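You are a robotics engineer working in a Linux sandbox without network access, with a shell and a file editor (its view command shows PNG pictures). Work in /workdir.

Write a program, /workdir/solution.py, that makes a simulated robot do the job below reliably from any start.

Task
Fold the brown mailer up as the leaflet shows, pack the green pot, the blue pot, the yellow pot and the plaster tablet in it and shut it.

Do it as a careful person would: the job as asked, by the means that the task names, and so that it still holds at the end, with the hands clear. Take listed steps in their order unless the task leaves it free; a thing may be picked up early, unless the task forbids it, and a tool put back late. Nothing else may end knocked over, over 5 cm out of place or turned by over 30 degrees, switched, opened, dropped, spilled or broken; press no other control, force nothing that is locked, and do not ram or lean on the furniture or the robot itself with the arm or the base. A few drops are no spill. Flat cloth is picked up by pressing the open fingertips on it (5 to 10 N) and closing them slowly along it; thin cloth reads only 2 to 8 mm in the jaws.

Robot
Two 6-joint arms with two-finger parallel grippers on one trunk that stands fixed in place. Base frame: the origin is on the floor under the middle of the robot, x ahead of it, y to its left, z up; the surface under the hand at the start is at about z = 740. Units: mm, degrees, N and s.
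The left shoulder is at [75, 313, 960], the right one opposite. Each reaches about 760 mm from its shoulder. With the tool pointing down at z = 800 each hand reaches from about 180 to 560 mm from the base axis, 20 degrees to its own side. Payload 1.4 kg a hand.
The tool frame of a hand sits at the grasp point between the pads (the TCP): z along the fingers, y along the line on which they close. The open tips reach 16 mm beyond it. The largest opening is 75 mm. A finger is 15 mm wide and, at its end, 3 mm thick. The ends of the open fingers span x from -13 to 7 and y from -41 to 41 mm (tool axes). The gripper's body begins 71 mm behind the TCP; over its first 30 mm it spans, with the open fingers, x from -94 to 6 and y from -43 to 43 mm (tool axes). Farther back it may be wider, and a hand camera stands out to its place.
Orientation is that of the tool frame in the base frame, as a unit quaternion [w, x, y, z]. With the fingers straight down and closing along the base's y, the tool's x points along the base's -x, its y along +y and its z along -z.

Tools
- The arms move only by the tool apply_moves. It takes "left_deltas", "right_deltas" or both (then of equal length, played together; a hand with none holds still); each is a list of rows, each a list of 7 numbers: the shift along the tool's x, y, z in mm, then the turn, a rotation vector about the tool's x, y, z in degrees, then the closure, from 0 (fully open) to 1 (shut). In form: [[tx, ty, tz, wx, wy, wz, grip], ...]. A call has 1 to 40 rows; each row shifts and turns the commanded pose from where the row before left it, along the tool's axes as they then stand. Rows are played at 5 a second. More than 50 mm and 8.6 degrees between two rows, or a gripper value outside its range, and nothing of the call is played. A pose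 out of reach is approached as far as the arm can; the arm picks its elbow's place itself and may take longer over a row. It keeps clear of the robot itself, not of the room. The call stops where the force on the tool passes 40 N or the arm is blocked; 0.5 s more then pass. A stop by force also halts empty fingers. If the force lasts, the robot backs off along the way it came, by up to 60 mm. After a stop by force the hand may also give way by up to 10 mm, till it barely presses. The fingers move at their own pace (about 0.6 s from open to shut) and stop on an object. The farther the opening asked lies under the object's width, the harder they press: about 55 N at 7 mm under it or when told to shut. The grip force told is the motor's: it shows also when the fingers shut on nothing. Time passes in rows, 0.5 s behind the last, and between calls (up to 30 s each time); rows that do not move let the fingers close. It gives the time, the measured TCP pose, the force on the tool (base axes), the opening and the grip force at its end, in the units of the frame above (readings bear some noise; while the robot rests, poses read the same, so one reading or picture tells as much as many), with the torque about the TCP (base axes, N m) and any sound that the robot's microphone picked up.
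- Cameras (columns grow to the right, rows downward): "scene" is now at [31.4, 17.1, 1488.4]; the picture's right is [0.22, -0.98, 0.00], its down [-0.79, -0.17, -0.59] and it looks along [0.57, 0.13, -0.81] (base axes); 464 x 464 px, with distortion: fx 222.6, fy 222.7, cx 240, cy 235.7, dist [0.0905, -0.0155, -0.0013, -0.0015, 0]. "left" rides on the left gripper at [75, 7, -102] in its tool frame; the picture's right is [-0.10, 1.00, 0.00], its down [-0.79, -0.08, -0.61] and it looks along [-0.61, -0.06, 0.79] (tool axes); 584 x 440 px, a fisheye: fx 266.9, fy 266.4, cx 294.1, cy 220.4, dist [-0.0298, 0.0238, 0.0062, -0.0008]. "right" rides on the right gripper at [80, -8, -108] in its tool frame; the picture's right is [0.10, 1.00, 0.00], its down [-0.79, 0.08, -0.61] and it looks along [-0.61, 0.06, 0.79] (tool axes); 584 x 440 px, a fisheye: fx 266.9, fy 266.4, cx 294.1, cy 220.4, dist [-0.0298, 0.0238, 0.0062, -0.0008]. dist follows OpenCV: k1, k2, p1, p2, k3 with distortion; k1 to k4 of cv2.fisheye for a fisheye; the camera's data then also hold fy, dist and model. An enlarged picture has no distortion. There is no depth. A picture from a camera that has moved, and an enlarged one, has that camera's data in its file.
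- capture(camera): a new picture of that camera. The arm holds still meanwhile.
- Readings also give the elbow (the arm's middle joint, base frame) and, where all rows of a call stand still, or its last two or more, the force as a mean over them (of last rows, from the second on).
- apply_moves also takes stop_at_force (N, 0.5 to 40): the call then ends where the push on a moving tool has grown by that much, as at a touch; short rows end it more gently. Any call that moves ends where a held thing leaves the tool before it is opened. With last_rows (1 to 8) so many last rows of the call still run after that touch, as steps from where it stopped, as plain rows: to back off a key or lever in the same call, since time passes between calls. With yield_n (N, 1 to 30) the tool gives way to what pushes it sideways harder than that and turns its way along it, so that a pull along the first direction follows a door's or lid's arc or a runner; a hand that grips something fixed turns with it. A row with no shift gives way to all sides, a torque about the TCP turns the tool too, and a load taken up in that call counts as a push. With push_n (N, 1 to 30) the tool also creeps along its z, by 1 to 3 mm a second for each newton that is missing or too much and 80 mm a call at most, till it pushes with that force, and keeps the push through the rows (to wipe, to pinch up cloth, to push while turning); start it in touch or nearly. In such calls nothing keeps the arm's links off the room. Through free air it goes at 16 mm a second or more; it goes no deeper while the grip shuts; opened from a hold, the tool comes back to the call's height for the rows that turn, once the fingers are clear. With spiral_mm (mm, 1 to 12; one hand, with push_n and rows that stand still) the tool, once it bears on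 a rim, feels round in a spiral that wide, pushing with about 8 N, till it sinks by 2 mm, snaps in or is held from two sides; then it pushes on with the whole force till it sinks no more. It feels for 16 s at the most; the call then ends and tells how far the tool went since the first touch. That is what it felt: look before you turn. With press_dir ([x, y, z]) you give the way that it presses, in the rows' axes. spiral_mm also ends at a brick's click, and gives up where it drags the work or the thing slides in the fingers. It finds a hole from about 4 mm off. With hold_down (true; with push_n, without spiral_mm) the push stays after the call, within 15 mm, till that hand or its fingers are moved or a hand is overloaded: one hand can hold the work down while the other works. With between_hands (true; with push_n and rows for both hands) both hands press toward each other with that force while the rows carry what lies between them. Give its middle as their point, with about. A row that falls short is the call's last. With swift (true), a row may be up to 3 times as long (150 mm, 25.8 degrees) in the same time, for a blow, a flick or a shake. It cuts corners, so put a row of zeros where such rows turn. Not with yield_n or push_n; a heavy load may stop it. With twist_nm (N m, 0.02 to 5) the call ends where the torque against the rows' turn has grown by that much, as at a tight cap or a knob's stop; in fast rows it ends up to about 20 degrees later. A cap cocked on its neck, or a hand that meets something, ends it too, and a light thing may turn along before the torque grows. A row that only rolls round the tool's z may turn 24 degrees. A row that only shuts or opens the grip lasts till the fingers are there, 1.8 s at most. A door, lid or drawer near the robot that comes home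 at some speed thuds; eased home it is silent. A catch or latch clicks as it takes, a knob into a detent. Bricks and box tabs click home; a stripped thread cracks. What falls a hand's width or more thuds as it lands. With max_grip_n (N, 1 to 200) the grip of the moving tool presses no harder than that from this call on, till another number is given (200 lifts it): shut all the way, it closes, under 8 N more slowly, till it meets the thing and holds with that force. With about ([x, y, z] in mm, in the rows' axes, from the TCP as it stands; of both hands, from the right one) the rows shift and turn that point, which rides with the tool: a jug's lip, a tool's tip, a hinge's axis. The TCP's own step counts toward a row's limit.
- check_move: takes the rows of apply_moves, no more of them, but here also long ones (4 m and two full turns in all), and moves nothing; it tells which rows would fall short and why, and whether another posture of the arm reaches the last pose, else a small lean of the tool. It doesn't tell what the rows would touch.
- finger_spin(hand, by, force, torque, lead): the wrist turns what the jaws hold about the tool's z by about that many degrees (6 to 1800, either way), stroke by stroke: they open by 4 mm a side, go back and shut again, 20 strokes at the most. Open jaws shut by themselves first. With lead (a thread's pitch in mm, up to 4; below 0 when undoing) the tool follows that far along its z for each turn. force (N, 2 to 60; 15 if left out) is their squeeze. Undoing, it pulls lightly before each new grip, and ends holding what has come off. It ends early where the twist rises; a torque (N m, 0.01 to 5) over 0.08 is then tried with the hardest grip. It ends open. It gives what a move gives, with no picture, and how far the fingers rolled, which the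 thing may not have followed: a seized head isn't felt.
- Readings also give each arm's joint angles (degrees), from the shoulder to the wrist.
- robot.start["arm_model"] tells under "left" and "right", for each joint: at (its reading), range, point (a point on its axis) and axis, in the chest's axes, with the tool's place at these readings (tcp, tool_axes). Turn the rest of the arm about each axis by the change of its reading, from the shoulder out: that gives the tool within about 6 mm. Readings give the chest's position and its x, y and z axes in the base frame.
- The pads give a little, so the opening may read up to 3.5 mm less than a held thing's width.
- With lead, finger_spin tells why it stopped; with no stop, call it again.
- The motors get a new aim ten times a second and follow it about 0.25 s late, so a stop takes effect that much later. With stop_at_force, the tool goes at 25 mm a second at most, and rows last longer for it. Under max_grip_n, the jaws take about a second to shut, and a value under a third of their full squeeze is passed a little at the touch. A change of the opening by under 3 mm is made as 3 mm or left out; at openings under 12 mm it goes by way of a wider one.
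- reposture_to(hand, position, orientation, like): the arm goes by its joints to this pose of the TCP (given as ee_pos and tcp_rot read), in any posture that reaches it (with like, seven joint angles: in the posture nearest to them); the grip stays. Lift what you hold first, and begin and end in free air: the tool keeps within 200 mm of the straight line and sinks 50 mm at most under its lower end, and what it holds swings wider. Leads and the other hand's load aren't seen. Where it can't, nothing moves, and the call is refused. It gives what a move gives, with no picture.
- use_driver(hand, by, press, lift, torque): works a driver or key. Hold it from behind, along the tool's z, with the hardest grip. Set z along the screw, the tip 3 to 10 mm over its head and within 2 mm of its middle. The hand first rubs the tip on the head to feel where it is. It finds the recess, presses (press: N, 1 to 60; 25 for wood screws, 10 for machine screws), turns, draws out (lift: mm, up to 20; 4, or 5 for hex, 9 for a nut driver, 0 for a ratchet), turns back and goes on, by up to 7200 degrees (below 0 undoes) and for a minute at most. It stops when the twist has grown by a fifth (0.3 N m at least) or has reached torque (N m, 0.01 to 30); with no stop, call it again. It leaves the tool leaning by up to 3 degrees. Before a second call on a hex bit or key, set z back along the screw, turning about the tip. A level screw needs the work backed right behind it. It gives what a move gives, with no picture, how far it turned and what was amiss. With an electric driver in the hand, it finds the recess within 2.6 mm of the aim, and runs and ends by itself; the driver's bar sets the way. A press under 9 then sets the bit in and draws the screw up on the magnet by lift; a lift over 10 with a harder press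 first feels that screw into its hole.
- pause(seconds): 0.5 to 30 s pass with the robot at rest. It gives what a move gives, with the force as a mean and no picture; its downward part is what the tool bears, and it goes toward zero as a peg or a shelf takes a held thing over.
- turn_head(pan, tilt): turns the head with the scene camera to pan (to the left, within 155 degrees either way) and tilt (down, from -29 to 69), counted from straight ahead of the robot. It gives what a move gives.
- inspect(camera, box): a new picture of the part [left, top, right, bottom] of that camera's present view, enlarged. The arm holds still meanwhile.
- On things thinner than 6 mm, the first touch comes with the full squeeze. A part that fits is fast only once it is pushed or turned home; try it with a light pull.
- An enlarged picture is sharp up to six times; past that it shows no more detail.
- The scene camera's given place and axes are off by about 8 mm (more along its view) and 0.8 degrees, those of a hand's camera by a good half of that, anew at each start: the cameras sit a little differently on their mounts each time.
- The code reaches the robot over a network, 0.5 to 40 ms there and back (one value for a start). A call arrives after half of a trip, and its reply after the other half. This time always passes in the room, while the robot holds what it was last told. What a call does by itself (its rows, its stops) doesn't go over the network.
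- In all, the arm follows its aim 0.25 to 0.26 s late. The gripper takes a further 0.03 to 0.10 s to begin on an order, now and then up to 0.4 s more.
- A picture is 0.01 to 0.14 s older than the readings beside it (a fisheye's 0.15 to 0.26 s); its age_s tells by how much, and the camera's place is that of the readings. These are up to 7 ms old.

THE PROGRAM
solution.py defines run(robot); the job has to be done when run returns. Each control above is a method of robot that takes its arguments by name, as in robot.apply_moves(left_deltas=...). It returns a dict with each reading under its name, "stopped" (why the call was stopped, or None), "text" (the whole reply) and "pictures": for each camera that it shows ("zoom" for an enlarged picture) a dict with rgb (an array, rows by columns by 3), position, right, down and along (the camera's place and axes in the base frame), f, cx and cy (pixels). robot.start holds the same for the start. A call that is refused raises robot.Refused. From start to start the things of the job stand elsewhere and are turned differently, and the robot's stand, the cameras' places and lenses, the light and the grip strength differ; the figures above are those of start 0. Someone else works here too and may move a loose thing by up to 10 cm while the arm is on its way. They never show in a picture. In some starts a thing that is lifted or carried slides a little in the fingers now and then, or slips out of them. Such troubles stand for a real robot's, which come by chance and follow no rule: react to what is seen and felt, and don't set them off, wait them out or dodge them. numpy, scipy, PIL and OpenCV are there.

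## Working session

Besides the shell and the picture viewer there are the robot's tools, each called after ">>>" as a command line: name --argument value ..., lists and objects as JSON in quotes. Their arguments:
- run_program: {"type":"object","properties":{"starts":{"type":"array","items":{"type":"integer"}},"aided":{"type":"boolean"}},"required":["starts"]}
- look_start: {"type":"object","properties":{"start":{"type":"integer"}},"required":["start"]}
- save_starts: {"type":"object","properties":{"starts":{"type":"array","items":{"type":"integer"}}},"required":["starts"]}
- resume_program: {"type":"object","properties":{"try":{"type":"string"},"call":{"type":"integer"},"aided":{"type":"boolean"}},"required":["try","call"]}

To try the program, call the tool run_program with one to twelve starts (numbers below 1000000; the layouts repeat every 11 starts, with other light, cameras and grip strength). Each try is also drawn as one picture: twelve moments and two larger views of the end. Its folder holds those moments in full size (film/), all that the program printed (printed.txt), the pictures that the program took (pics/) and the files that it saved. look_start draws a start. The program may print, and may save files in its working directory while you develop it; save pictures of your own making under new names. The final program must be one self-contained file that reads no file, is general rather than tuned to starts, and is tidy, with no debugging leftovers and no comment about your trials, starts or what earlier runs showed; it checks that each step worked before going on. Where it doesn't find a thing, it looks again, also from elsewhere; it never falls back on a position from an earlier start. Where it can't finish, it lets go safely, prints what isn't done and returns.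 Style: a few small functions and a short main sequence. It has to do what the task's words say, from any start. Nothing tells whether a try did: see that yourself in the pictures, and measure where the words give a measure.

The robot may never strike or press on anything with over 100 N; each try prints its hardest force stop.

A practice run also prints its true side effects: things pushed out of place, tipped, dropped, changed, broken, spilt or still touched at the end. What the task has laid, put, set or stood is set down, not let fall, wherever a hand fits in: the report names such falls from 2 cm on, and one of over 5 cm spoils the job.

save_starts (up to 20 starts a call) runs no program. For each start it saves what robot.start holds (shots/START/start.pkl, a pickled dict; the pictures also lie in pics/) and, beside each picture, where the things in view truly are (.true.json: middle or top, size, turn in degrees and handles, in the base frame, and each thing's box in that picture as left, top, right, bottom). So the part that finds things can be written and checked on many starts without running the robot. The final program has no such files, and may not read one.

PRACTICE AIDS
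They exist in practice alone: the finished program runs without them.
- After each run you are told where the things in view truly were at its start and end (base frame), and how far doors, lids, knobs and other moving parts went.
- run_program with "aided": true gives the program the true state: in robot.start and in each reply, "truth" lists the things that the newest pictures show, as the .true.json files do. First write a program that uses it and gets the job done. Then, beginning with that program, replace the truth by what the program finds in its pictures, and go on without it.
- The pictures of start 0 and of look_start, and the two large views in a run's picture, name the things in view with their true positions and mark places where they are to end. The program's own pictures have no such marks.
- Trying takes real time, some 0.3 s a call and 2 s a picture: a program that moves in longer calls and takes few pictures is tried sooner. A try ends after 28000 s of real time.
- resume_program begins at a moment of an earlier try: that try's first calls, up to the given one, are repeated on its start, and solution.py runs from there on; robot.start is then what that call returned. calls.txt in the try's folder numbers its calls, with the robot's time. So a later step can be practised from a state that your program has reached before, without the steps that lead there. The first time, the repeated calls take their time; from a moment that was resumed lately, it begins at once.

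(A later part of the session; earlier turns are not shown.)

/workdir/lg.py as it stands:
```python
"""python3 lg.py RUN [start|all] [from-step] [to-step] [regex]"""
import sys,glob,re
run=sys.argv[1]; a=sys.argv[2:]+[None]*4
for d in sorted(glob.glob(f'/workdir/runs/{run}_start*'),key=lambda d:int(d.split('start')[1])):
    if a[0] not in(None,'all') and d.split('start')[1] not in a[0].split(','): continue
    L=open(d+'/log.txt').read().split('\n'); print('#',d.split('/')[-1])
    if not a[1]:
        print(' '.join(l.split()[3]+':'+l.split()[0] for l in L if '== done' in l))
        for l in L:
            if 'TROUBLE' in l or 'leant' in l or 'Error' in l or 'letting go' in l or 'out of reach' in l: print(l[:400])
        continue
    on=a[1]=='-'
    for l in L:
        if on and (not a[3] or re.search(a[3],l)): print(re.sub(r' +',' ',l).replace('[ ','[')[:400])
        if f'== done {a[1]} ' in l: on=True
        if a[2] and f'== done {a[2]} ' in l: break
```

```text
truly, at the start (base frame, mm): brown mailer middle [546.0, 142.0, 741.0], turned 94.0 degrees; green pot middle [653.0, 343.0, 754.0], turned 71.0 degrees; brown mailer inside top [542.0, 141.0, 743.0], turned 94.0 degrees; blue pot middle [538.0, 375.0, 754.0], turned 69.0 degrees; yellow pot middle [485.0, -148.0, 754.0], turned -66.0 degrees; plaster tablet middle [590.0, -258.0, 750.0], turned 106.0 degrees; tall blue weir middle [550.0, -400.0, 784.0], turned -90.0 degrees; middle yellow weir middle [550.0, -440.0, 779.0], turned -90.0 degrees; trap lid middle [438.0, -595.0, 753.0], turned -90.0 degrees; low green weir middle [550.0, -360.0, 774.0], turned -90.0 degrees; brown mailer right lid wing middle [391.0, 241.0, 741.0], turned to 0.0 degrees (shut 90.0, open 0.0); brown mailer right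 back ear middle [465.0, 257.0, 741.0], turned to 0.0 degrees (shut 90.0, open 0.0); brown mailer right inner wall middle [533.0, 327.0, 741.0], turned to 0.0 degrees (shut 90.0, open 0.0); trap tank middle [620.0, -609.0, 792.0], turned -90.0 degrees
truly, at the end (base frame, mm): brown mailer middle [265.0, -115.0, 50.0], turned -121.0 degrees; brown mailer inside top [266.0, -116.0, 47.0], turned -121.0 degrees; plaster tablet middle [337.0, -67.0, 27.0], turned -30.0 degrees; tall blue weir middle [550.0, -400.0, 784.0], turned -90.0 degrees; middle yellow weir middle [550.0, -440.0, 779.0], turned -90.0 degrees; low green weir middle [550.0, -360.0, 774.0], turned -90.0 degrees; trap lid middle [438.0, -595.0, 753.0], turned -90.0 degrees; trap tank middle [620.0, -609.0, 792.0], turned -90.0 degrees
truly, parts that move: brown mailer right lid wing turns from 90 (shut) to 0 (open) degrees: 0 at the start, -0.4 to 167.7 on the way, 96.1 at the end; brown mailer right back ear turns from 90 (shut) to 0 (open) degrees: 0 at the start, 0 to 172 on the way, 89.4 at the end; brown mailer right inner wall turns from 90 (shut) to 0 (open) degrees: 0 at the start, 0 to 102.6 on the way, 95.8 at the end; brown mailer right wall top turns from 90 (shut) to 0 (open) degrees: 0 at the start, -0.1 to 98.3 on the way, 83.4 at the end; brown mailer tuck flap turns from 90 (shut) to 0 (open) degrees: -0 at the start, -1.3 to 128.9 on the way, 59.7 at the end; brown mailer right outer wall turns from 90 (shut) to 0 (open) degrees: -0 at the start, -0.3 to 91.3 on the way, 89.5 at the end; brown mailer back wall turns from 90 (shut) to 0 (open) degrees: -0 at the start, -0.1 to 140.4 on the way, 88.9 at the end; brown mailer lid turns from 90 (shut) to 0 (open) degrees: -0 at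 the start, -2.5 to 51.3 on the way, 20.7 at the end
last shut fails walls shut

start 59: the program ran to its end; ended at 709 s after 404 calls; force stops 0; side effects: none; picture: runs/091_start59/film.png
truly, at the start (base frame, mm): brown mailer middle [490.0, 81.0, 741.0], turned -116.0 degrees; green pot middle [663.0, 235.0, 754.0], turned -34.0 degrees; brown mailer inside top [494.0, 79.0, 743.0], turned -116.0 degrees; blue pot middle [499.0, 378.0, 754.0], turned 138.0 degrees; yellow pot middle [496.0, -135.0, 754.0], turned -46.0 degrees; plaster tablet middle [512.0, -250.0, 750.0], turned 88.0 degrees; trap lid middle [488.0, -545.0, 753.0], turned -90.0 degrees; middle yellow weir middle [600.0, -390.0, 779.0], turned -90.0 degrees; tall blue weir middle [600.0, -350.0, 784.0], turned -90.0 degrees; brown mailer front wall middle [424.0, 114.0, 741.0], turned to 0.0 degrees (shut 90.0, open 0.0); low green weir middle [600.0, -310.0, 774.0], turned -90.0 degrees; brown mailer left front ear middle [479.0, 222.0, 741.0], turned to -0.0 degrees (shut 90.0, open 0.0); brown mailer right front ear middle [371.0, 6.0, 741.0], turned to -0.0 degrees (shut 90.0, open 0.0); trap tank middle [670.0, -558.0, 792.0], turned -90.0 degrees; brown mailer left outer wall middle [548.0, 197.0, 741.0], turned to -0.0 degrees (shut 90.0, open 0.0); brown mailer right outer wall middle [433.0, -34.0, 741.0], turned to -0.0 degrees (shut 90.0, open 0.0)
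truly, at the end (base frame, mm): brown mailer middle [411.0, 40.0, 741.0], turned -91.0 degrees; brown mailer inside top [415.0, 40.0, 743.0], turned -91.0 degrees; yellow pot middle [411.0, 53.0, 757.0], turned 22.0 degrees; plaster tablet middle [414.0, 89.0, 753.0], turned -180.0 degrees; trap lid middle [488.0, -545.0, 753.0], turned -90.0 degrees; brown mailer left wall top middle [412.0, 141.0, 793.0], turned to 80.0 degrees (shut 90.0, open 0.0); brown mailer left front ear middle [383.0, 141.0, 766.0], turned to 89.4 degrees (shut 90.0, open 0.0); brown mailer left outer wall middle [412.0, 144.0, 767.0], turned to 89.5 degrees (shut 90.0, open 0.0); brown mailer left inner wall middle [412.0, 137.0, 769.0], turned to 99.1 degrees (shut 90.0, open 0.0); middle yellow weir middle [600.0, -390.0, 779.0], turned -90.0 degrees; tall blue weir middle [600.0, -350.0, 784.0], turned -90.0 degrees; brown mailer left lid wing middle [412.0, 129.0, 772.0], turned to 99.6 degrees (shut 90.0, open 0.0); low green weir middle [600.0, -310.0, 774.0], turned -90.0 degrees; brown mailer right wall top middle [410.0, -60.0, 793.0], turned to 82.6 degrees (shut 90.0, open 0.0); brown mailer right front ear middle [381.0, -59.0, 766.0], turned to 89.4 degrees (shut 90.0, open 0.0); brown mailer right outer wall middle [410.0, -63.0, 767.0], turned to 89.5 degrees (shut 90.0, open 0.0)
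truly, parts that move: brown mailer front wall turns from 90 (shut) to 0 (open) degrees: 0 at the start, 0 to 90.4 on the way, 89 at the end; brown mailer left front ear turns from 90 (shut) to 0 (open) degrees: -0 at the start, -0 to 172 on the way, 89.4 at the end; brown mailer right front ear turns from 90 (shut) to 0 (open) degrees: -0 at the start, -0.7 to 172 on the way, 89.4 at the end; brown mailer left outer wall turns from 90 (shut) to 0 (open) degrees: -0 at the start, -1.7 to 90.8 on the way, 89.5 at the end; brown mailer right outer wall turns from 90 (shut) to 0 (open) degrees: -0 at the start, -0 to 90.8 on the way, 89.5 at the end; brown mailer left inner wall turns from 90 (shut) to 0 (open) degrees: 0 at the start, 0 to 100.7 on the way, 99.1 at the end; brown mailer left wall top turns from 90 (shut) to 0 (open) degrees: 0 at the start, 0 to 98.3 on the way, 80 at the end; brown mailer right inner wall turns from 90 (shut) to 0 (open) degrees: 0 at the start, 0 to 109.2 on the way, 96.5 at the end
all done
last shut fails

start 60: the program ran to its end; ended at 837 s after 488 calls; force stops 0; side effects: none; picture: runs/091_start60/film.png
truly, at the start (base frame, mm): brown mailer middle [441.0, -25.0, 741.0], turned -90.0 degrees; green pot middle [515.0, 218.0, 754.0], turned 84.0 degrees; brown mailer inside top [445.0, -25.0, 743.0], turned -90.0 degrees; blue pot middle [615.0, 246.0, 754.0], turned -45.0 degrees; yellow pot middle [630.0, -264.0, 754.0], turned -81.0 degrees; plaster tablet middle [435.0, -302.0, 750.0], turned -66.0 degrees; trap lid middle [438.0, -645.0, 753.0], turned -90.0 degrees; tall blue weir middle [550.0, -450.0, 784.0], turned -90.0 degrees; middle yellow weir middle [550.0, -490.0, 779.0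], turned -90.0 degrees; low green weir middle [550.0, -410.0, 774.0], turned -90.0 degrees; brown mailer right inner wall middle [440.0, -211.0, 741.0], turned to 0.0 degrees (shut 90.0, open 0.0); brown mailer right wall top middle [440.0, -183.0, 741.0], turned to 0.0 degrees (shut 90.0, open 0.0); brown mailer right front ear middle [367.0, -146.0, 741.0], turned to -0.0 degrees (shut 90.0, open 0.0); plate middle [730.0, 640.0, 831.0], turned 90.0 degrees; brown mailer right outer wall middle [441.0, -154.0, 741.0], turned to -0.0 degrees (shut 90.0, open 0.0); brown mailer left inner wall middle [441.0, 160.0, 741.0], turned to 0.0 degrees (shut 90.0, open 0.0)
truly, at the end (base frame, mm): brown mailer middle [377.0, -11.0, 741.0], turned -87.0 degrees; brown mailer inside top [381.0, -10.0, 743.0], turned -87.0 degrees; yellow pot middle [371.0, -1.0, 757.0], turned 10.0 degrees; plaster tablet middle [372.0, 35.0, 753.0], turned 1.0 degrees; low green weir middle [550.0, -410.0, 774.0], turned -90.0 degrees; tall blue weir middle [550.0, -450.0, 784.0], turned -90.0 degrees; middle yellow weir middle [550.0, -490.0, 779.0], turned -90.0 degrees; brown mailer right wall top middle [381.0, -111.0, 793.0], turned to 82.8 degrees (shut 90.0, open 0.0); brown mailer right front ear middle [353.0, -112.0, 766.0], turned to 89.4 degrees (shut 90.0, open 0.0); brown mailer right outer wall middle [382.0, -114.0, 767.0], turned to 89.5 degrees (shut 90.0, open 0.0); brown mailer right inner wall middle [381.0, -107.0, 769.0], turned to 96.4 degrees (shut 90.0, open 0.0); brown mailer right lid wing middle [382.0, -101.0, 772.0], turned to 95.6 degrees (shut 90.0, open 0.0); trap lid middle [438.0, -645.0, 753.0], turned -90.0 degrees; brown mailer left wall top middle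 [373.0, 90.0, 793.0], turned to 82.2 degrees (shut 90.0, open 0.0); brown mailer left front ear middle [344.0, 88.0, 766.0], turned to 89.4 degrees (shut 90.0, open 0.0); brown mailer left outer wall middle [372.0, 93.0, 767.0], turned to 89.5 degrees (shut 90.0, open 0.0)
truly, parts that move: brown mailer right inner wall turns from 90 (shut) to 0 (open) degrees: 0 at the start, 0 to 109.3 on the way, 96.4 at the end; brown mailer right wall top turns from 90 (shut) to 0 (open) degrees: 0 at the start, 0 to 94.2 on the way, 82.8 at the end; brown mailer right front ear turns from 90 (shut) to 0 (open) degrees: -0 at the start, -0.7 to 172 on the way, 89.4 at the end; brown mailer right outer wall turns from 90 (shut) to 0 (open) degrees: -0 at the start, -0 to 90.9 on the way, 89.5 at the end; brown mailer left inner wall turns from 90 (shut) to 0 (open) degrees: 0 at the start, -0.1 to 104.9 on the way, 97.1 at the end; brown mailer left wall top turns from 90 (shut) to 0 (open) degrees: 0 at the start, 0 to 98.4 on the way, 82.2 at the end; brown mailer left front ear turns from 90 (shut) to 0 (open) degrees: -0 at the start, -0 to 172 on the way, 89.4 at the end; brown mailer left outer wall turns from 90 (shut) to 0 (open) degrees: -0 at the start, -1.6 to 90.8 on the way, 89.5 at the end
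all done
last shut fails shut

start 61: the program ran to its end; ended at 867 s after 501 calls; force stops 0; side effects: none; picture: runs/091_start61/film.png
truly, at the start (base frame, mm): brown mailer middle [400.0, -27.0, 741.0], turned -118.0 degrees; green pot middle [348.0, 265.0, 754.0], turned 46.0 degrees; brown mailer inside top [404.0, -28.0, 743.0], turned -118.0 degrees; blue pot middle [561.0, 302.0, 754.0], turned 134.0 degrees; yellow pot middle [297.0, -377.0, 754.0], turned 50.0 degrees; plaster tablet middle [426.0, -240.0, 750.0], turned -130.0 degrees; brown mailer left front ear middle [392.0, 115.0, 741.0], turned to -0.0 degrees (shut 90.0, open 0.0); brown mailer right wall top middle [326.0, -166.0, 741.0], turned to 0.0 degrees (shut 90.0, open 0.0); brown mailer right inner wall middle [313.0, -191.0, 741.0], turned to 0.0 degrees (shut 90.0, open 0.0); brown mailer front wall middle [334.0, 8.0, 741.0], turned to 0.0 degrees (shut 90.0, open 0.0); brown mailer right outer wall middle [340.0, -140.0, 741.0], turned to -0.0 degrees (shut 90.0, open 0.0); brown mailer right front ear middle [279.0, -99.0, 741.0], turned to -0.0 degrees (shut 90.0, open 0.0); brown mailer right back ear middle [408.0, -168.0, 741.0], turned to 0.0 degrees (shut 90.0, open 0.0); brown mailer left outer wall middle [461.0, 87.0, 741.0], turned to -0.0 degrees (shut 90.0, open 0.0); brown mailer left wall top middle [474.0, 113.0, 741.0], turned to 0.0 degrees (shut 90.0, open 0.0); brown mailer left inner wall middle [487.0, 138.0, 741.0], turned to 0.0 degrees (shut 90.0, open 0.0)
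truly, at the end (base frame, mm): brown mailer middle [385.0, -7.0, 741.0], turned -90.0 degrees; brown mailer inside top [389.0, -7.0, 743.0], turned -90.0 degrees; blue pot middle [388.0, -28.0, 757.0], turned 45.0 degrees; yellow pot middle [387.0, 9.0, 757.0], turned -152.0 degrees; plaster tablet middle [387.0, 44.0, 753.0], turned -3.0 degrees; tall blue weir middle [450.0, -450.0, 784.0], turned -90.0 degrees; low green weir middle [450.0, -410.0, 774.0], turned -90.0 degrees; middle yellow weir middle [450.0, -490.0, 779.0], turned -90.0 degrees; trap lid middle [338.0, -645.0, 753.0], turned -90.0 degrees; brown mailer right wall top middle [385.0, -107.0, 793.0], turned to 84.5 degrees (shut 90.0, open 0.0); brown mailer right front ear middle [357.0, -107.0, 766.0], turned to 89.4 degrees (shut 90.0, open 0.0); brown mailer right outer wall middle [385.0, -111.0, 767.0], turned to 89.5 degrees (shut 90.0, open 0.0); brown mailer left wall top middle [384.0, 93.0, 793.0], turned to 83.4 degrees (shut 90.0, open 0.0); brown mailer right inner wall middle [385.0, -103.0, 768.0], turned to 94.7 degrees (shut 90.0, open 0.0); brown mailer right lid wing middle [386.0, -97.0, 772.0], turned to 97.3 degrees (shut 90.0, open 0.0); brown mailer left outer wall middle [384.0, 96.0, 767.0], turned to 89.5 degrees (shut 90.0, open 0.0)
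truly, parts that move: brown mailer left front ear turns from 90 (shut) to 0 (open) degrees: -0 at the start, -0 to 172 on the way, 89.4 at the end; brown mailer right wall top turns from 90 (shut) to 0 (open) degrees: 0 at the start, 0 to 98.1 on the way, 84.5 at the end; brown mailer right inner wall turns from 90 (shut) to 0 (open) degrees: 0 at the start, 0 to 106.4 on the way, 94.7 at the end; brown mailer front wall turns from 90 (shut) to 0 (open) degrees: 0 at the start, 0 to 90.6 on the way, 89 at the end; brown mailer right outer wall turns from 90 (shut) to 0 (open) degrees: -0 at the start, -0 to 91.6 on the way, 89.5 at the end; brown mailer right front ear turns from 90 (shut) to 0 (open) degrees: -0 at the start, -0.5 to 172 on the way, 89.4 at the end; brown mailer right back ear turns from 90 (shut) to 0 (open) degrees: 0 at the start, 0 to 172 on the way, 89.4 at the end; brown mailer left outer wall turns from 90 (shut) to 0 (open) degrees: -0 at the start, -1.7 to 90.8 on the way, 89.5 at the end
all done
last shut fails shut

start 62: the program ran to its end; ended at 976 s after 570 calls; force stops 0; side effects: none; picture: runs/091_start62/film.png
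truly, at the start (base frame, mm): brown mailer middle [482.0, 59.0, 741.0], turned 135.0 degrees; green pot middle [510.0, 243.0, 754.0], turned 5.0 degrees; brown mailer inside top [479.0, 56.0, 743.0], turned 135.0 degrees; blue pot middle [626.0, 227.0, 754.0], turned -115.0 degrees; yellow pot middle [387.0, -287.0, 754.0], turned 50.0 degrees; plaster tablet middle [547.0, -275.0, 750.0], turned -179.0 degrees; brown mailer tuck flap middle [329.0, -95.0, 741.0], turned to -0.0 degrees (shut 90.0, open 0.0); brown mailer lid middle [378.0, -46.0, 741.0], turned to -0.0 degrees (shut 90.0, open 0.0); brown mailer left lid wing middle [456.0, -123.0, 741.0], turned to 0.0 degrees (shut 90.0, open 0.0); brown mailer right lid wing middle [299.0, 31.0, 741.0], turned to 0.0 degrees (shut 90.0, open 0.0); brown mailer back wall middle [429.0, 6.0, 741.0], turned to -0.0 degrees (shut 90.0, open 0.0); brown mailer left back ear middle [516.0, -78.0, 741.0], turned to 0.0 degrees (shut 90.0, open 0.0); brown mailer right back ear middle [344.0, 92.0, 741.0], turned to 0.0 degrees (shut 90.0, open 0.0); brown mailer right inner wall middle [349.0, 190.0, 741.0], turned to 0.0 degrees (shut 90.0, open 0.0); brown mailer left outer wall middle [574.0, -31.0, 741.0], turned to -0.0 degrees (shut 90.0, open 0.0); brown mailer right wall top middle [369.0, 170.0, 741.0], turned to 0.0 degrees (shut 90.0, open 0.0)
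truly, at the end (base frame, mm): brown mailer middle [390.0, -35.0, 741.0], turned -92.0 degrees; brown mailer inside top [394.0, -36.0, 743.0], turned -92.0 degrees; blue pot middle [386.0, -59.0, 757.0], turned 169.0 degrees; yellow pot middle [393.0, -23.0, 757.0], turned 133.0 degrees; plaster tablet middle [395.0, 12.0, 753.0], turned 176.0 degrees; low green weir middle [550.0, -460.0, 774.0], turned -90.0 degrees; tall blue weir middle [550.0, -500.0, 784.0], turned -90.0 degrees; brown mailer right wall top middle [387.0, -136.0, 793.0], turned to 82.6 degrees (shut 90.0, open 0.0); brown mailer right front ear middle [358.0, -135.0, 766.0], turned to 89.4 degrees (shut 90.0, open 0.0); brown mailer right outer wall middle [387.0, -139.0, 767.0], turned to 89.5 degrees (shut 90.0, open 0.0); middle yellow weir middle [550.0, -540.0, 779.0], turned -90.0 degrees; brown mailer right inner wall middle [387.0, -132.0, 769.0], turned to 96.5 degrees (shut 90.0, open 0.0); brown mailer right lid wing middle [388.0, -125.0, 772.0], turned to 96.8 degrees (shut 90.0, open 0.0); brown mailer left wall top middle [394.0, 65.0, 793.0], turned to 82.6 degrees (shut 90.0, open 0.0); brown mailer left outer wall middle [394.0, 68.0, 767.0], turned to 89.5 degrees (shut 90.0, open 0.0); trap lid middle [438.0, -695.0, 753.0], turned -90.0 degrees
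truly, parts that move: brown mailer tuck flap turns from 90 (shut) to 0 (open) degrees: -0 at the start, -1.3 to 128.7 on the way, 88.2 at the end; brown mailer lid turns from 90 (shut) to 0 (open) degrees: -0 at the start, -3.3 to 91.3 on the way, 91.3 at the end; brown mailer left lid wing turns from 90 (shut) to 0 (open) degrees: 0 at the start, 0 to 168 on the way, 98.8 at the end; brown mailer right lid wing turns from 90 (shut) to 0 (open) degrees: 0 at the start, -0.5 to 167.9 on the way, 96.8 at the end; brown mailer back wall turns from 90 (shut) to 0 (open) degrees: -0 at the start, -0 to 140.2 on the way, 91.5 at the end; brown mailer left back ear turns from 90 (shut) to 0 (open) degrees: 0 at the start, -5.9 to 172 on the way, 89.4 at the end; brown mailer right back ear turns from 90 (shut) to 0 (open) degrees: 0 at the start, 0 to 172 on the way, 89.4 at the end; brown mailer right inner wall turns from 90 (shut) to 0 (open) degrees: 0 at the start, 0 to 109.1 on the way, 96.5 at the end
all done
last shut fails shut

start 63: the program ran to its end; ended at 713 s after 405 calls; force stops 0; side effects: none; picture: runs/091_start63/film.png
truly, at the start (base frame, mm): brown mailer middle [362.0, 94.0, 741.0], turned -127.0 degrees; green pot middle [273.0, 293.0, 754.0], turned 148.0 degrees; brown mailer inside top [365.0, 92.0, 743.0], turned -127.0 degrees; blue pot middle [394.0, 297.0, 754.0], turned 88.0 degrees; yellow pot middle [589.0, -264.0, 754.0], turned 10.0 degrees; plaster tablet middle [337.0, -213.0, 750.0], turned 156.0 degrees; brown mailer left front ear middle [375.0, 235.0, 741.0], turned to -0.0 degrees (shut 90.0, open 0.0); brown mailer left outer wall middle [438.0, 198.0, 741.0], turned to -0.0 degrees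 (shut 90.0, open 0.0); brown mailer left wall top middle [456.0, 221.0, 741.0], turned to 0.0 degrees (shut 90.0, open 0.0); brown mailer left inner wall middle [472.0, 243.0, 741.0], turned to 0.0 degrees (shut 90.0, open 0.0); brown mailer right inner wall middle [251.0, -55.0, 741.0], turned to 0.0 degrees (shut 90.0, open 0.0); brown mailer right wall top middle [267.0, -33.0, 741.0], turned to 0.0 degrees (shut 90.0, open 0.0); brown mailer front wall middle [302.0, 139.0, 741.0], turned to 0.0 degrees (shut 90.0, open 0.0); brown mailer right outer wall middle [285.0, -9.0, 741.0], turned to -0.0 degrees (shut 90.0, open 0.0); brown mailer right back ear middle [348.0, -46.0, 741.0], turned to 0.0 degrees (shut 90.0, open 0.0); brown mailer right front ear middle [231.0, 41.0, 741.0], turned to -0.0 degrees (shut 90.0, open 0.0)
truly, at the end (base frame, mm): brown mailer middle [391.0, 22.0, 741.0], turned -92.0 degrees; brown mailer inside top [395.0, 21.0, 743.0], turned -92.0 degrees; yellow pot middle [395.0, 39.0, 757.0], turned 100.0 degrees; plaster tablet middle [397.0, 77.0, 753.0], turned 178.0 degrees; tall blue weir middle [450.0, -400.0, 784.0], turned -90.0 degrees; middle yellow weir middle [450.0, -440.0, 779.0], turned -90.0 degrees; low green weir middle [450.0, -360.0, 774.0], turned -90.0 degrees; trap lid middle [338.0, -595.0, 753.0], turned -90.0 degrees; brown mailer left wall top middle [394.0, 122.0, 793.0], turned to 79.9 degrees (shut 90.0, open 0.0); brown mailer left outer wall middle [394.0, 125.0, 767.0], turned to 89.5 degrees (shut 90.0, open 0.0); brown mailer left inner wall middle [394.0, 118.0, 769.0], turned to 99.2 degrees (shut 90.0, open 0.0); brown mailer left lid wing middle [394.0, 110.0, 772.0], turned to 100.7 degrees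 (shut 90.0, open 0.0); trap tank middle [520.0, -608.0, 792.0], turned -90.0 degrees; brown mailer right wall top middle [388.0, -79.0, 793.0], turned to 80.3 degrees (shut 90.0, open 0.0); brown mailer right front ear middle [360.0, -78.0, 766.0], turned to 89.4 degrees (shut 90.0, open 0.0); brown mailer right outer wall middle [388.0, -82.0, 767.0], turned to 89.5 degrees (shut 90.0, open 0.0)
truly, parts that move: brown mailer left front ear turns from 90 (shut) to 0 (open) degrees: -0 at the start, -0 to 172 on the way, 89.5 at the end; brown mailer left outer wall turns from 90 (shut) to 0 (open) degrees: -0 at the start, -1.7 to 90.8 on the way, 89.5 at the end; brown mailer left wall top turns from 90 (shut) to 0 (open) degrees: 0 at the start, 0 to 98.3 on the way, 79.9 at the end; brown mailer left inner wall turns from 90 (shut) to 0 (open) degrees: 0 at the start, 0 to 109.1 on the way, 99.2 at the end; brown mailer right inner wall turns from 90 (shut) to 0 (open) degrees: 0 at the start, 0 to 100.6 on the way, 98.7 at the end; brown mailer right wall top turns from 90 (shut) to 0 (open) degrees: 0 at the start, 0 to 96.2 on the way, 80.3 at the end; brown mailer front wall turns from 90 (shut) to 0 (open) degrees: 0 at the start, 0 to 89.9 on the way, 89 at the end; brown mailer right outer wall turns from 90 (shut) to 0 (open) degrees: -0 at the start, -0 to 91.4 on the way, 89.5 at the end
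all done
last shut fails

start 64: the program ran to its end; ended at 849 s after 487 calls; force stops 0; side effects: none; picture: runs/091_start64/film.png
truly, at the start (base frame, mm): brown mailer middle [374.0, 130.0, 741.0], turned -73.0 degrees; green pot middle [276.0, 379.0, 754.0], turned 16.0 degrees; brown mailer inside top [378.0, 131.0, 743.0], turned -73.0 degrees; blue pot middle [415.0, 406.0, 754.0], turned 127.0 degrees; yellow pot middle [312.0, -233.0, 754.0], turned 88.0 degrees; plaster tablet middle [337.0, -110.0, 750.0], turned -118.0 degrees; brown mailer left wall top middle [329.0, 281.0, 741.0], turned to 0.0 degrees (shut 90.0, open 0.0); brown mailer left inner wall middle [321.0, 308.0, 741.0], turned to 0.0 degrees (shut 90.0, open 0.0); brown mailer left outer wall middle [337.0, 254.0, 741.0], turned to -0.0 degrees (shut 90.0, open 0.0); brown mailer left front ear middle [269.0, 225.0, 741.0], turned to -0.0 degrees (shut 90.0, open 0.0); brown mailer right front ear middle [339.0, -7.0, 741.0], turned to -0.0 degrees (shut 90.0, open 0.0); brown mailer left back ear middle [409.0, 267.0, 741.0], turned to 0.0 degrees (shut 90.0, open 0.0); brown mailer front wall middle [303.0, 109.0, 741.0], turned to 0.0 degrees (shut 90.0, open 0.0); brown mailer right outer wall middle [411.0, 7.0, 741.0], turned to -0.0 degrees (shut 90.0, open 0.0); brown mailer right wall top middle [419.0, -21.0, 741.0], turned to 0.0 degrees (shut 90.0, open 0.0); brown mailer right inner wall middle [427.0, -48.0, 741.0], turned to 0.0 degrees (shut 90.0, open 0.0)
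truly, at the end (base frame, mm): brown mailer middle [317.0, 30.0, 741.0], turned -96.0 degrees; green pot middle [317.0, -35.0, 757.0], turned -146.0 degrees; brown mailer inside top [321.0, 30.0, 743.0], turned -96.0 degrees; blue pot middle [318.0, 5.0, 757.0], turned 25.0 degrees; yellow pot middle [319.0, 42.0, 757.0], turned 112.0 degrees; plaster tablet middle [324.0, 77.0, 753.0], turned -7.0 degrees; brown mailer right wall top middle [306.0, -70.0, 793.0], turned to 86.0 degrees (shut 90.0, open 0.0); brown mailer right lid wing middle [317.0, -61.0, 826.0], turned to 95.1 degrees (shut 90.0, open 0.0); brown mailer right outer wall middle [306.0, -73.0, 767.0], turned to 89.4 degrees (shut 90.0, open 0.0); brown mailer right front ear middle [279.0, -67.0, 766.0], turned to 89.4 degrees (shut 90.0, open 0.0); low green weir middle [450.0, -312.0, 774.0], turned -90.0 degrees; brown mailer right inner wall middle [307.0, -66.0, 768.0], turned to 93.2 degrees (shut 90.0, open 0.0); tall blue weir middle [450.0, -350.0, 784.0], turned -90.0 degrees; middle yellow weir middle [450.0, -390.0, 779.0], turned -90.0 degrees; brown mailer tuck flap middle [299.0, 32.0, 867.0], turned to 81.1 degrees (shut 90.0, open 0.0); brown mailer left lid wing middle [335.0, 118.0, 826.0], turned to 97.7 degrees (shut 90.0, open 0.0)
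truly, parts that move: brown mailer left wall top turns from 90 (shut) to 0 (open) degrees: 0 at the start, 0 to 98.2 on the way, 88.5 at the end; brown mailer left inner wall turns from 90 (shut) to 0 (open) degrees: 0 at the start, 0 to 110 on the way, 90.7 at the end; brown mailer left outer wall turns from 90 (shut) to 0 (open) degrees: -0 at the start, -1.7 to 90.8 on the way, 89.5 at the end; brown mailer left front ear turns from 90 (shut) to 0 (open) degrees: -0 at the start, -0 to 172 on the way, 89.4 at the end; brown mailer right front ear turns from 90 (shut) to 0 (open) degrees: -0 at the start, -0.7 to 172 on the way, 89.4 at the end; brown mailer left back ear turns from 90 (shut) to 0 (open) degrees: 0 at the start, -6.3 to 172 on the way, 89.4 at the end; brown mailer front wall turns from 90 (shut) to 0 (open) degrees: 0 at the start, 0 to 90.2 on the way, 89.6 at the end; brown mailer right outer wall turns from 90 (shut) to 0 (open) degrees: -0 at the start, -0 to 91.9 on the way, 89.4 at the end
last shut fails shut shut

start 65: the program ran to its end; ended at 208 s after 145 calls; force stops 0; side effects: none; picture: runs/091_start65/film.png
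truly, at the start (base frame, mm): brown mailer middle [557.0, -10.0, 741.0], turned 61.0 degrees; green pot middle [452.0, 253.0, 754.0], turned 21.0 degrees; brown mailer inside top [553.0, -8.0, 743.0], turned 61.0 degrees; blue pot middle [337.0, 216.0, 754.0], turned 168.0 degrees; yellow pot middle [463.0, -281.0, 754.0], turned 83.0 degrees; plaster tablet middle [375.0, -225.0, 750.0], turned -108.0 degrees; brown mailer left lid wing middle [374.0, -35.0, 741.0], turned to 0.0 degrees (shut 90.0, open 0.0); brown mailer left back ear middle [434.0, -80.0, 741.0], turned to 0.0 degrees (shut 90.0, open 0.0); brown mailer tuck flap middle [367.0, 95.0, 741.0], turned to -0.0 degrees (shut 90.0, open 0.0); brown mailer left inner wall middle [466.0, -173.0, 741.0], turned to 0.0 degrees (shut 90.0, open 0.0); brown mailer left wall top middle [480.0, -148.0, 741.0], turned to 0.0 degrees (shut 90.0, open 0.0); brown mailer left outer wall middle [494.0, -123.0, 741.0], turned to -0.0 degrees (shut 90.0, open 0.0); brown mailer lid middle [428.0, 61.0, 741.0], turned to -0.0 degrees (shut 90.0, open 0.0); brown mailer back wall middle [492.0, 26.0, 741.0], turned to -0.0 degrees (shut 90.0, open 0.0); brown mailer right lid wing middle [481.0, 158.0, 741.0], turned to 0.0 degrees (shut 90.0, open 0.0); brown mailer left front ear middle [562.0, -152.0, 741.0], turned to -0.0 degrees (shut 90.0, open 0.0)
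truly, at the end (base frame, mm): brown mailer middle [507.0, -31.0, 742.0], turned 62.0 degrees; green pot middle [470.0, 265.0, 754.0], turned 23.0 degrees; brown mailer inside top [503.0, -29.0, 743.0], turned 62.0 degrees; blue pot middle [343.0, 264.0, 754.0], turned 178.0 degrees; yellow pot middle [517.0, -304.0, 754.0], turned 78.0 degrees; plaster tablet middle [377.0, -369.0, 750.0], turned -105.0 degrees; low green weir middle [500.0, -460.0, 774.0], turned -90.0 degrees; tall blue weir middle [500.0, -500.0, 784.0], turned -90.0 degrees; middle yellow weir middle [500.0, -540.0, 779.0], turned -90.0 degrees; brown mailer left inner wall middle [420.0, -195.0, 742.0], turned to -0.0 degrees (shut 90.0, open 0.0); brown mailer left wall top middle [433.0, -171.0, 742.0], turned to 0.0 degrees (shut 90.0, open 0.0); brown mailer left outer wall middle [446.0, -145.0, 742.0], turned to 0.0 degrees (shut 90.0, open 0.0); brown mailer right lid wing middle [427.0, 136.0, 742.0], turned to 0.0 degrees (shut 90.0, open 0.0); brown mailer left back ear middle [385.0, -104.0, 742.0], turned to 0.0 degrees (shut 90.0, open 0.0); trap lid middle [388.0, -695.0, 753.0], turned -90.0 degrees; brown mailer left front ear middle [515.0, -172.0, 742.0], turned to 0.0 degrees (shut 90.0, open 0.0)
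truly, parts that move: brown mailer left lid wing turns from 90 (shut) to 0 (open) degrees: 0 at the start, 0 to 0 on the way, 0 at the end; brown mailer left back ear turns from 90 (shut) to 0 (open) degrees: 0 at the start, 0 to 0 on the way, 0 at the end; brown mailer tuck flap turns from 90 (shut) to 0 (open) degrees: -0 at the start, -0 to -0 on the way, -0 at the end; brown mailer left inner wall turns from 90 (shut) to 0 (open) degrees: 0 at the start, 0 to 0 on the way, -0 at the end; brown mailer left wall top turns from 90 (shut) to 0 (open) degrees: 0 at the start, 0 to 0 on the way, 0 at the end; brown mailer left outer wall turns from 90 (shut) to 0 (open) degrees: -0 at the start, -0 to -0 on the way, 0 at the end; brown mailer lid turns from 90 (shut) to 0 (open) degrees: -0 at the start, -0 to -0 on the way, 0 at the end; brown mailer back wall turns from 90 (shut) to 0 (open) degrees: -0 at the start, -0 to -0 on the way, 0 at the end
last walls fails walls
```

```bash
cd /workdir && ls runs | tail -11 | tr '\n' ' '; python3 lg.py 091 | cut -c1-200 | sed -E 's/survey.* (([a-zA-Z]+:[0-9@]+ ){2}[a-zA-Z]+:[0-9@]+)$/... \1/'
```

```text
091_start55 091_start56 091_start57 091_start58 091_start59 091_start60 091_start61 091_start62 091_start63 091_start64 091_start65 # 091_start55
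... yellow:298@531 tablet:321@569 wing:341@606
396@678 TROUBLE shut the left wing does not stand right
411@724   ! right hand out of reach, approached as far as the arm can row 21 (row 21: the arm would meet the robot's body; short by 16.0 mm and 3.0 degrees)
417@729   ! right hand out of reach, approached as far as the arm can row 4 (row 4: the arm would meet the robot's body; short by 22.0 mm and 1.0 degrees)
418@730 PRINT ("letting go: the arms were in each other's way",)
428@762   ! right hand out of reach, approached as far as the arm can row 21 (row 21: the arm would meet the robot's body; short by 15.0 mm and 3.0 degrees)
434@767   ! right hand out of reach, approached as far as the arm can row 1 (row 1: the arm would meet the robot's body; short by 4.0 mm and 0.0 degrees)
435@768 PRINT ("letting go: the arms were in each other's way",)
445@800   ! right hand out of reach, approached as far as the arm can row 20 (row 20: the arm would meet the robot's body; short by 16.0 mm and 3.0 degrees)
451@804   ! right hand out of reach, approached as far as the arm can row 1 (row 1: the arm would meet the robot's body; short by 3.0 mm and 0.0 degrees)
452@805 PRINT ("letting go: the arms were in each other's way",)
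# 091_start56
... yellow:339@579 tablet:362@612 wing:382@650
445@748 TROUBLE shut the lid is not shut
452@756   ! left hand out of reach, approached as far as the arm can row 14 (row 14: the arm would meet the robot's body; short by 10.0 mm and 5.0 degrees)
457@760   ! left hand out of reach, approached as far as the arm can row 1 (row 1: the arm would meet the robot's body; short by 4.0 mm and 0.0 degrees)
458@760 PRINT ("letting go: the arms were in each other's way",)
465@774   ! left hand out of reach, approached as far as the arm can row 13 (row 13: the arm would meet the robot's body; short by 4.0 mm and 2.0 degrees)
470@778   ! left hand out of reach, approached as far as the arm can row 1 (row 1: the arm would meet the robot's body; short by 4.0 mm and 1.0 degrees)
471@778 PRINT ("letting go: the arms were in each other's way",)
478@792   ! left hand out of reach, approached as far as the arm can row 13 (row 13: the arm would meet the robot's body; short by 4.0 mm and 2.0 degrees)
483@796   ! left hand out of reach, approached as far as the arm can row 1 (row 1: the arm would meet the robot's body; short by 4.0 mm and 1.0 degrees)
484@797 PRINT ("letting go: the arms were in each other's way",)
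# 091_start57
... tablet:321@564 wing:341@602 shut:494@872
396@675 TROUBLE shut the left wing does not stand right
# 091_start58
... yellow:476@792 tablet:499@826 wing:521@863
174@264 TROUBLE walls the mailer is not to be made out
587@946   ! right hand out of reach, approached as far as the arm can row 2 (row 2: the arm would meet the robot's body; short by 8.0 mm and 2.0 degrees)
588@947 TROUBLE shut the arms were in each other's way
# 091_start59
... tablet:327@575 wing:347@613 shut:404@709
# 091_start60
... tablet:318@548 wing:338@586 shut:488@837
392@658 TROUBLE shut the left wing does not stand right
# 091_start61
... tablet:313@554 wing:333@591 shut:501@867
400@668 TROUBLE shut the flap does not follow the finger
# 091_start62
... tablet:395@668 wing:415@705 shut:570@976
467@778 TROUBLE shut the left wing does not stand right
# 091_start63
... tablet:330@583 wing:350@621 shut:405@713
# 091_start64
... yellow:289@518 tablet:313@551 wing:333@589
408@698 TROUBLE shut the lid is not shut
419@726   ! right hand out of reach, approached as far as the arm can row 16 (row 16: the arm would meet the robot's body; short by 4.0 mm and 0.0 degrees)
426@732   ! right hand out of reach, approached as far as the arm can row 6 (row 6: the arm would meet the robot's body; short by 21.0 mm and 1.0 degrees)
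426@732 PRINT ("letting go: the arms were in each other's way",)
429@736   ! right hand out of reach, approached as far as the arm can row 5 (row 5: the arm would meet the robot's body; short by 18.0 mm and 0.0 degrees)
429@736 PRINT ("letting go: the arms were in each other's way",)
432@740   ! right hand out of reach, approached as far as the arm can row 4 (row 4: the arm would meet the robot's body; short by 20.0 mm and 1.0 degrees)
433@740 PRINT ("letting go: the arms were in each other's way",)
452@799 TROUBLE shut a place is out of reach
453@799 PRINT ('shutting the lid: a place is out of reach',)
465@833   ! right hand out of reach, approached as far as the arm can row 16 (row 16: the arm would meet the robot's body; short by 4.0 mm and 0.0 degrees)
472@839   ! right hand out of reach, approached as far as the arm can row 5 (row 5: the arm would meet the robot's body; short by 7.0 mm and 0.0 degrees)
473@840 PRINT ("letting go: the arms were in each other's way",)
477@844   ! right hand out of reach, approached as far as the arm can row 5 (row 5: the arm would meet the robot's body; short by 15.0 mm and 0.0 degrees)
478@845 PRINT ("letting go: the arms were in each other's way",)
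482@849   ! right hand out of reach, approached as far as the arm can row 4 (row 4: the arm would meet the robot's body; short by 21.0 mm and 1.0 degrees)
482@849 PRINT ("letting go: the arms were in each other's way",)
# 091_start65
survey:31@66 clear:96@154
115@179 TROUBLE walls the mailer is not to be made out
```

```bash
cd /workdir; ls; wc -l src/*; cat slg.sh; cat main_dev.py
```

```text
__pycache__
all_scene.png
b29.pkl
b29.txt
build.py
cal3.pkl
calib.pkl
camfit.pkl
camfit2.pkl
clear.py
d1.txt
d2.txt
dev.py
dry.py
dry2.py
dryall.sh
exp_front.py
final.py
guard.pkl
hook.py
kin.py
last_backup.pkl
last_caught.pkl
last_clickL.pkl
last_clickR.pkl
last_earsL.pkl
last_earsR.pkl
last_earsR2.pkl
last_flap.pkl
last_half.pkl
last_leftup.pkl
last_over.pkl
last_packed.pkl
last_pinchB.pkl
last_pinched.pkl
last_preR.pkl
last_rails.pkl
last_rightup.pkl
last_rollL.pkl
last_rollR.pkl
last_rolled.pkl
last_rolled2.pkl
last_rolledL.pkl
last_seatedR.pkl
last_shut.pkl
last_straight.pkl
last_top.pkl
last_touch.pkl
last_up.pkl
last_vgrip.pkl
last_walls.pkl
last_wingR.pkl
last_wings.pkl
lg.py
lib.py
log.pkl
m.png
m2.png
main_dev.py
main_reopen.py
model.py
mont.py
old_state_walls.pkl
pics
rect.py
runs
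s2.py
shots
showlog.py
slg.sh
solution.py
src
src_072
src_075
src_076
src_078
src_079
src_082
src_083
src_090
start0
state_backup.pkl
state_caught.pkl
state_clickL.pkl
state_clickR.pkl
state_earsL.pkl
state_earsR.pkl
state_earsR2.pkl
state_flap.pkl
state_flat.pkl
state_half.pkl
state_leftup.pkl
state_over.pkl
state_packed.pkl
state_pinchB.pkl
state_pinched.pkl
state_preR.pkl
state_rails.pkl
state_rightup.pkl
state_rollL.pkl
state_rollR.pkl
state_rolled.pkl
state_rolled2.pkl
state_rolledL.pkl
state_seatedR.pkl
state_shut.pkl
state_straight.pkl
state_top.pkl
state_touch.pkl
state_up.pkl
state_vgrip.pkl
state_walls.pkl
state_wingR.pkl
state_wings.pkl
steps.py
stiff.pkl
t1.py
t10.py
t11.py
t12.py
t13.py
t14.py
t15.py
t16.py
t17.py
t18.py
t19.py
t2.py
t20.py
t21.py
t22.py
t23.py
t24.py
t25.py
t26.py
t27.py
t28.py
t29.py
t3.py
t30.py
t31.py
t32.py
t33.py
t34.py
t35.py
t36.py
t37.py
t4.py
t5.py
t6.py
t7.py
t8.py
t9.py
x29.py
x30.py
x_lift.py
      0 src/__pycache__
     85 src/a_geom.py
    162 src/b_card.py
    159 src/c_see.py
     99 src/d_arm.py
     92 src/e_find.py
    260 src/f_move.py
    286 src/g_lay.py
    322 src/h_fold.py
    237 src/i_shut.py
     88 src/j_main.py
   1790 total
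python3 lg.py "$@" | sed -E 's/ [LR](fe|be|out|top|in)[0-9]+(\?|\/[0-9]+)?//g; s/ F[0-9]+(\?|\/[0-9]+)? / /; s/^[0-9]+@[0-9]+ //; s/^\. //' | cut -c1-120
import sys; sys.path.insert(0,'/workdir')
import hook,traceback,random
from hook import *
FUZZ=0
KEYS='survey clear walls earsR side earsL rollR rollL green blue yellow tablet wing shut'.split()
MOVES=dict(walls=23,earsR=8,side=6,earsL=14,rollR=17,rollL=13,straight=11,green=10,blue=10,yellow=10,tablet=10,wing=10,shut=32)
def shots(rig):
    try: rig.from_head(grid(rig.mailer.pose.p,220,220).reshape(-1,3))
    except Exception: pass
LEFT=[0]; move2=Rig.move
def fuzzed(rig,ways,*a,**o):
    move2(rig,ways,*a,**o); LEFT[0]-=1
    if LEFT[0]==0:
        for h in ways: h.slacken()
        raise Trouble('INJECTED')
Rig.move=fuzzed
def run(robot):
    rig,done=begin(robot,True); fails=[]
    J.print=lambda *a:log('PRINT',str(a)[:200])
    rnd=random.Random(os.getcwd()+str(robot.start['left_ee_pos'])+str(robot.start['pictures']['scene']['position']) if not done else 0)
    for name,(what,step,hinges) in list(zip(KEYS,STEPS))[KEYS.index(done)+1 if done else 0:]:
        LEFT[0]=0
        if FUZZ and name in MOVES and (name=='shut' or rnd.random()<FUZZ): LEFT[0]=rnd.randint(12 if name=='shut' else 2,MOVES[name])
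        def f(rig):
            if fails.count(name)>=3: raise SystemExit
            try: step(rig)
            except Trouble as e: LEFT[0]=0; fails.append(name); log('TROUBLE',name,str(e)[:90]); shots(rig); raise
        try:
            if not attempt(rig,what,f,hinges): break
        except SystemExit: break
        except Exception: log(traceback.format_exc()); print(traceback.format_exc()[-400:]); break
        LEFT[0]=0; checkpoint(rig,name)
    else: print('all done')
    print('last',name,'fails',*fails)wc: src/__pycache__: Is a directory
```

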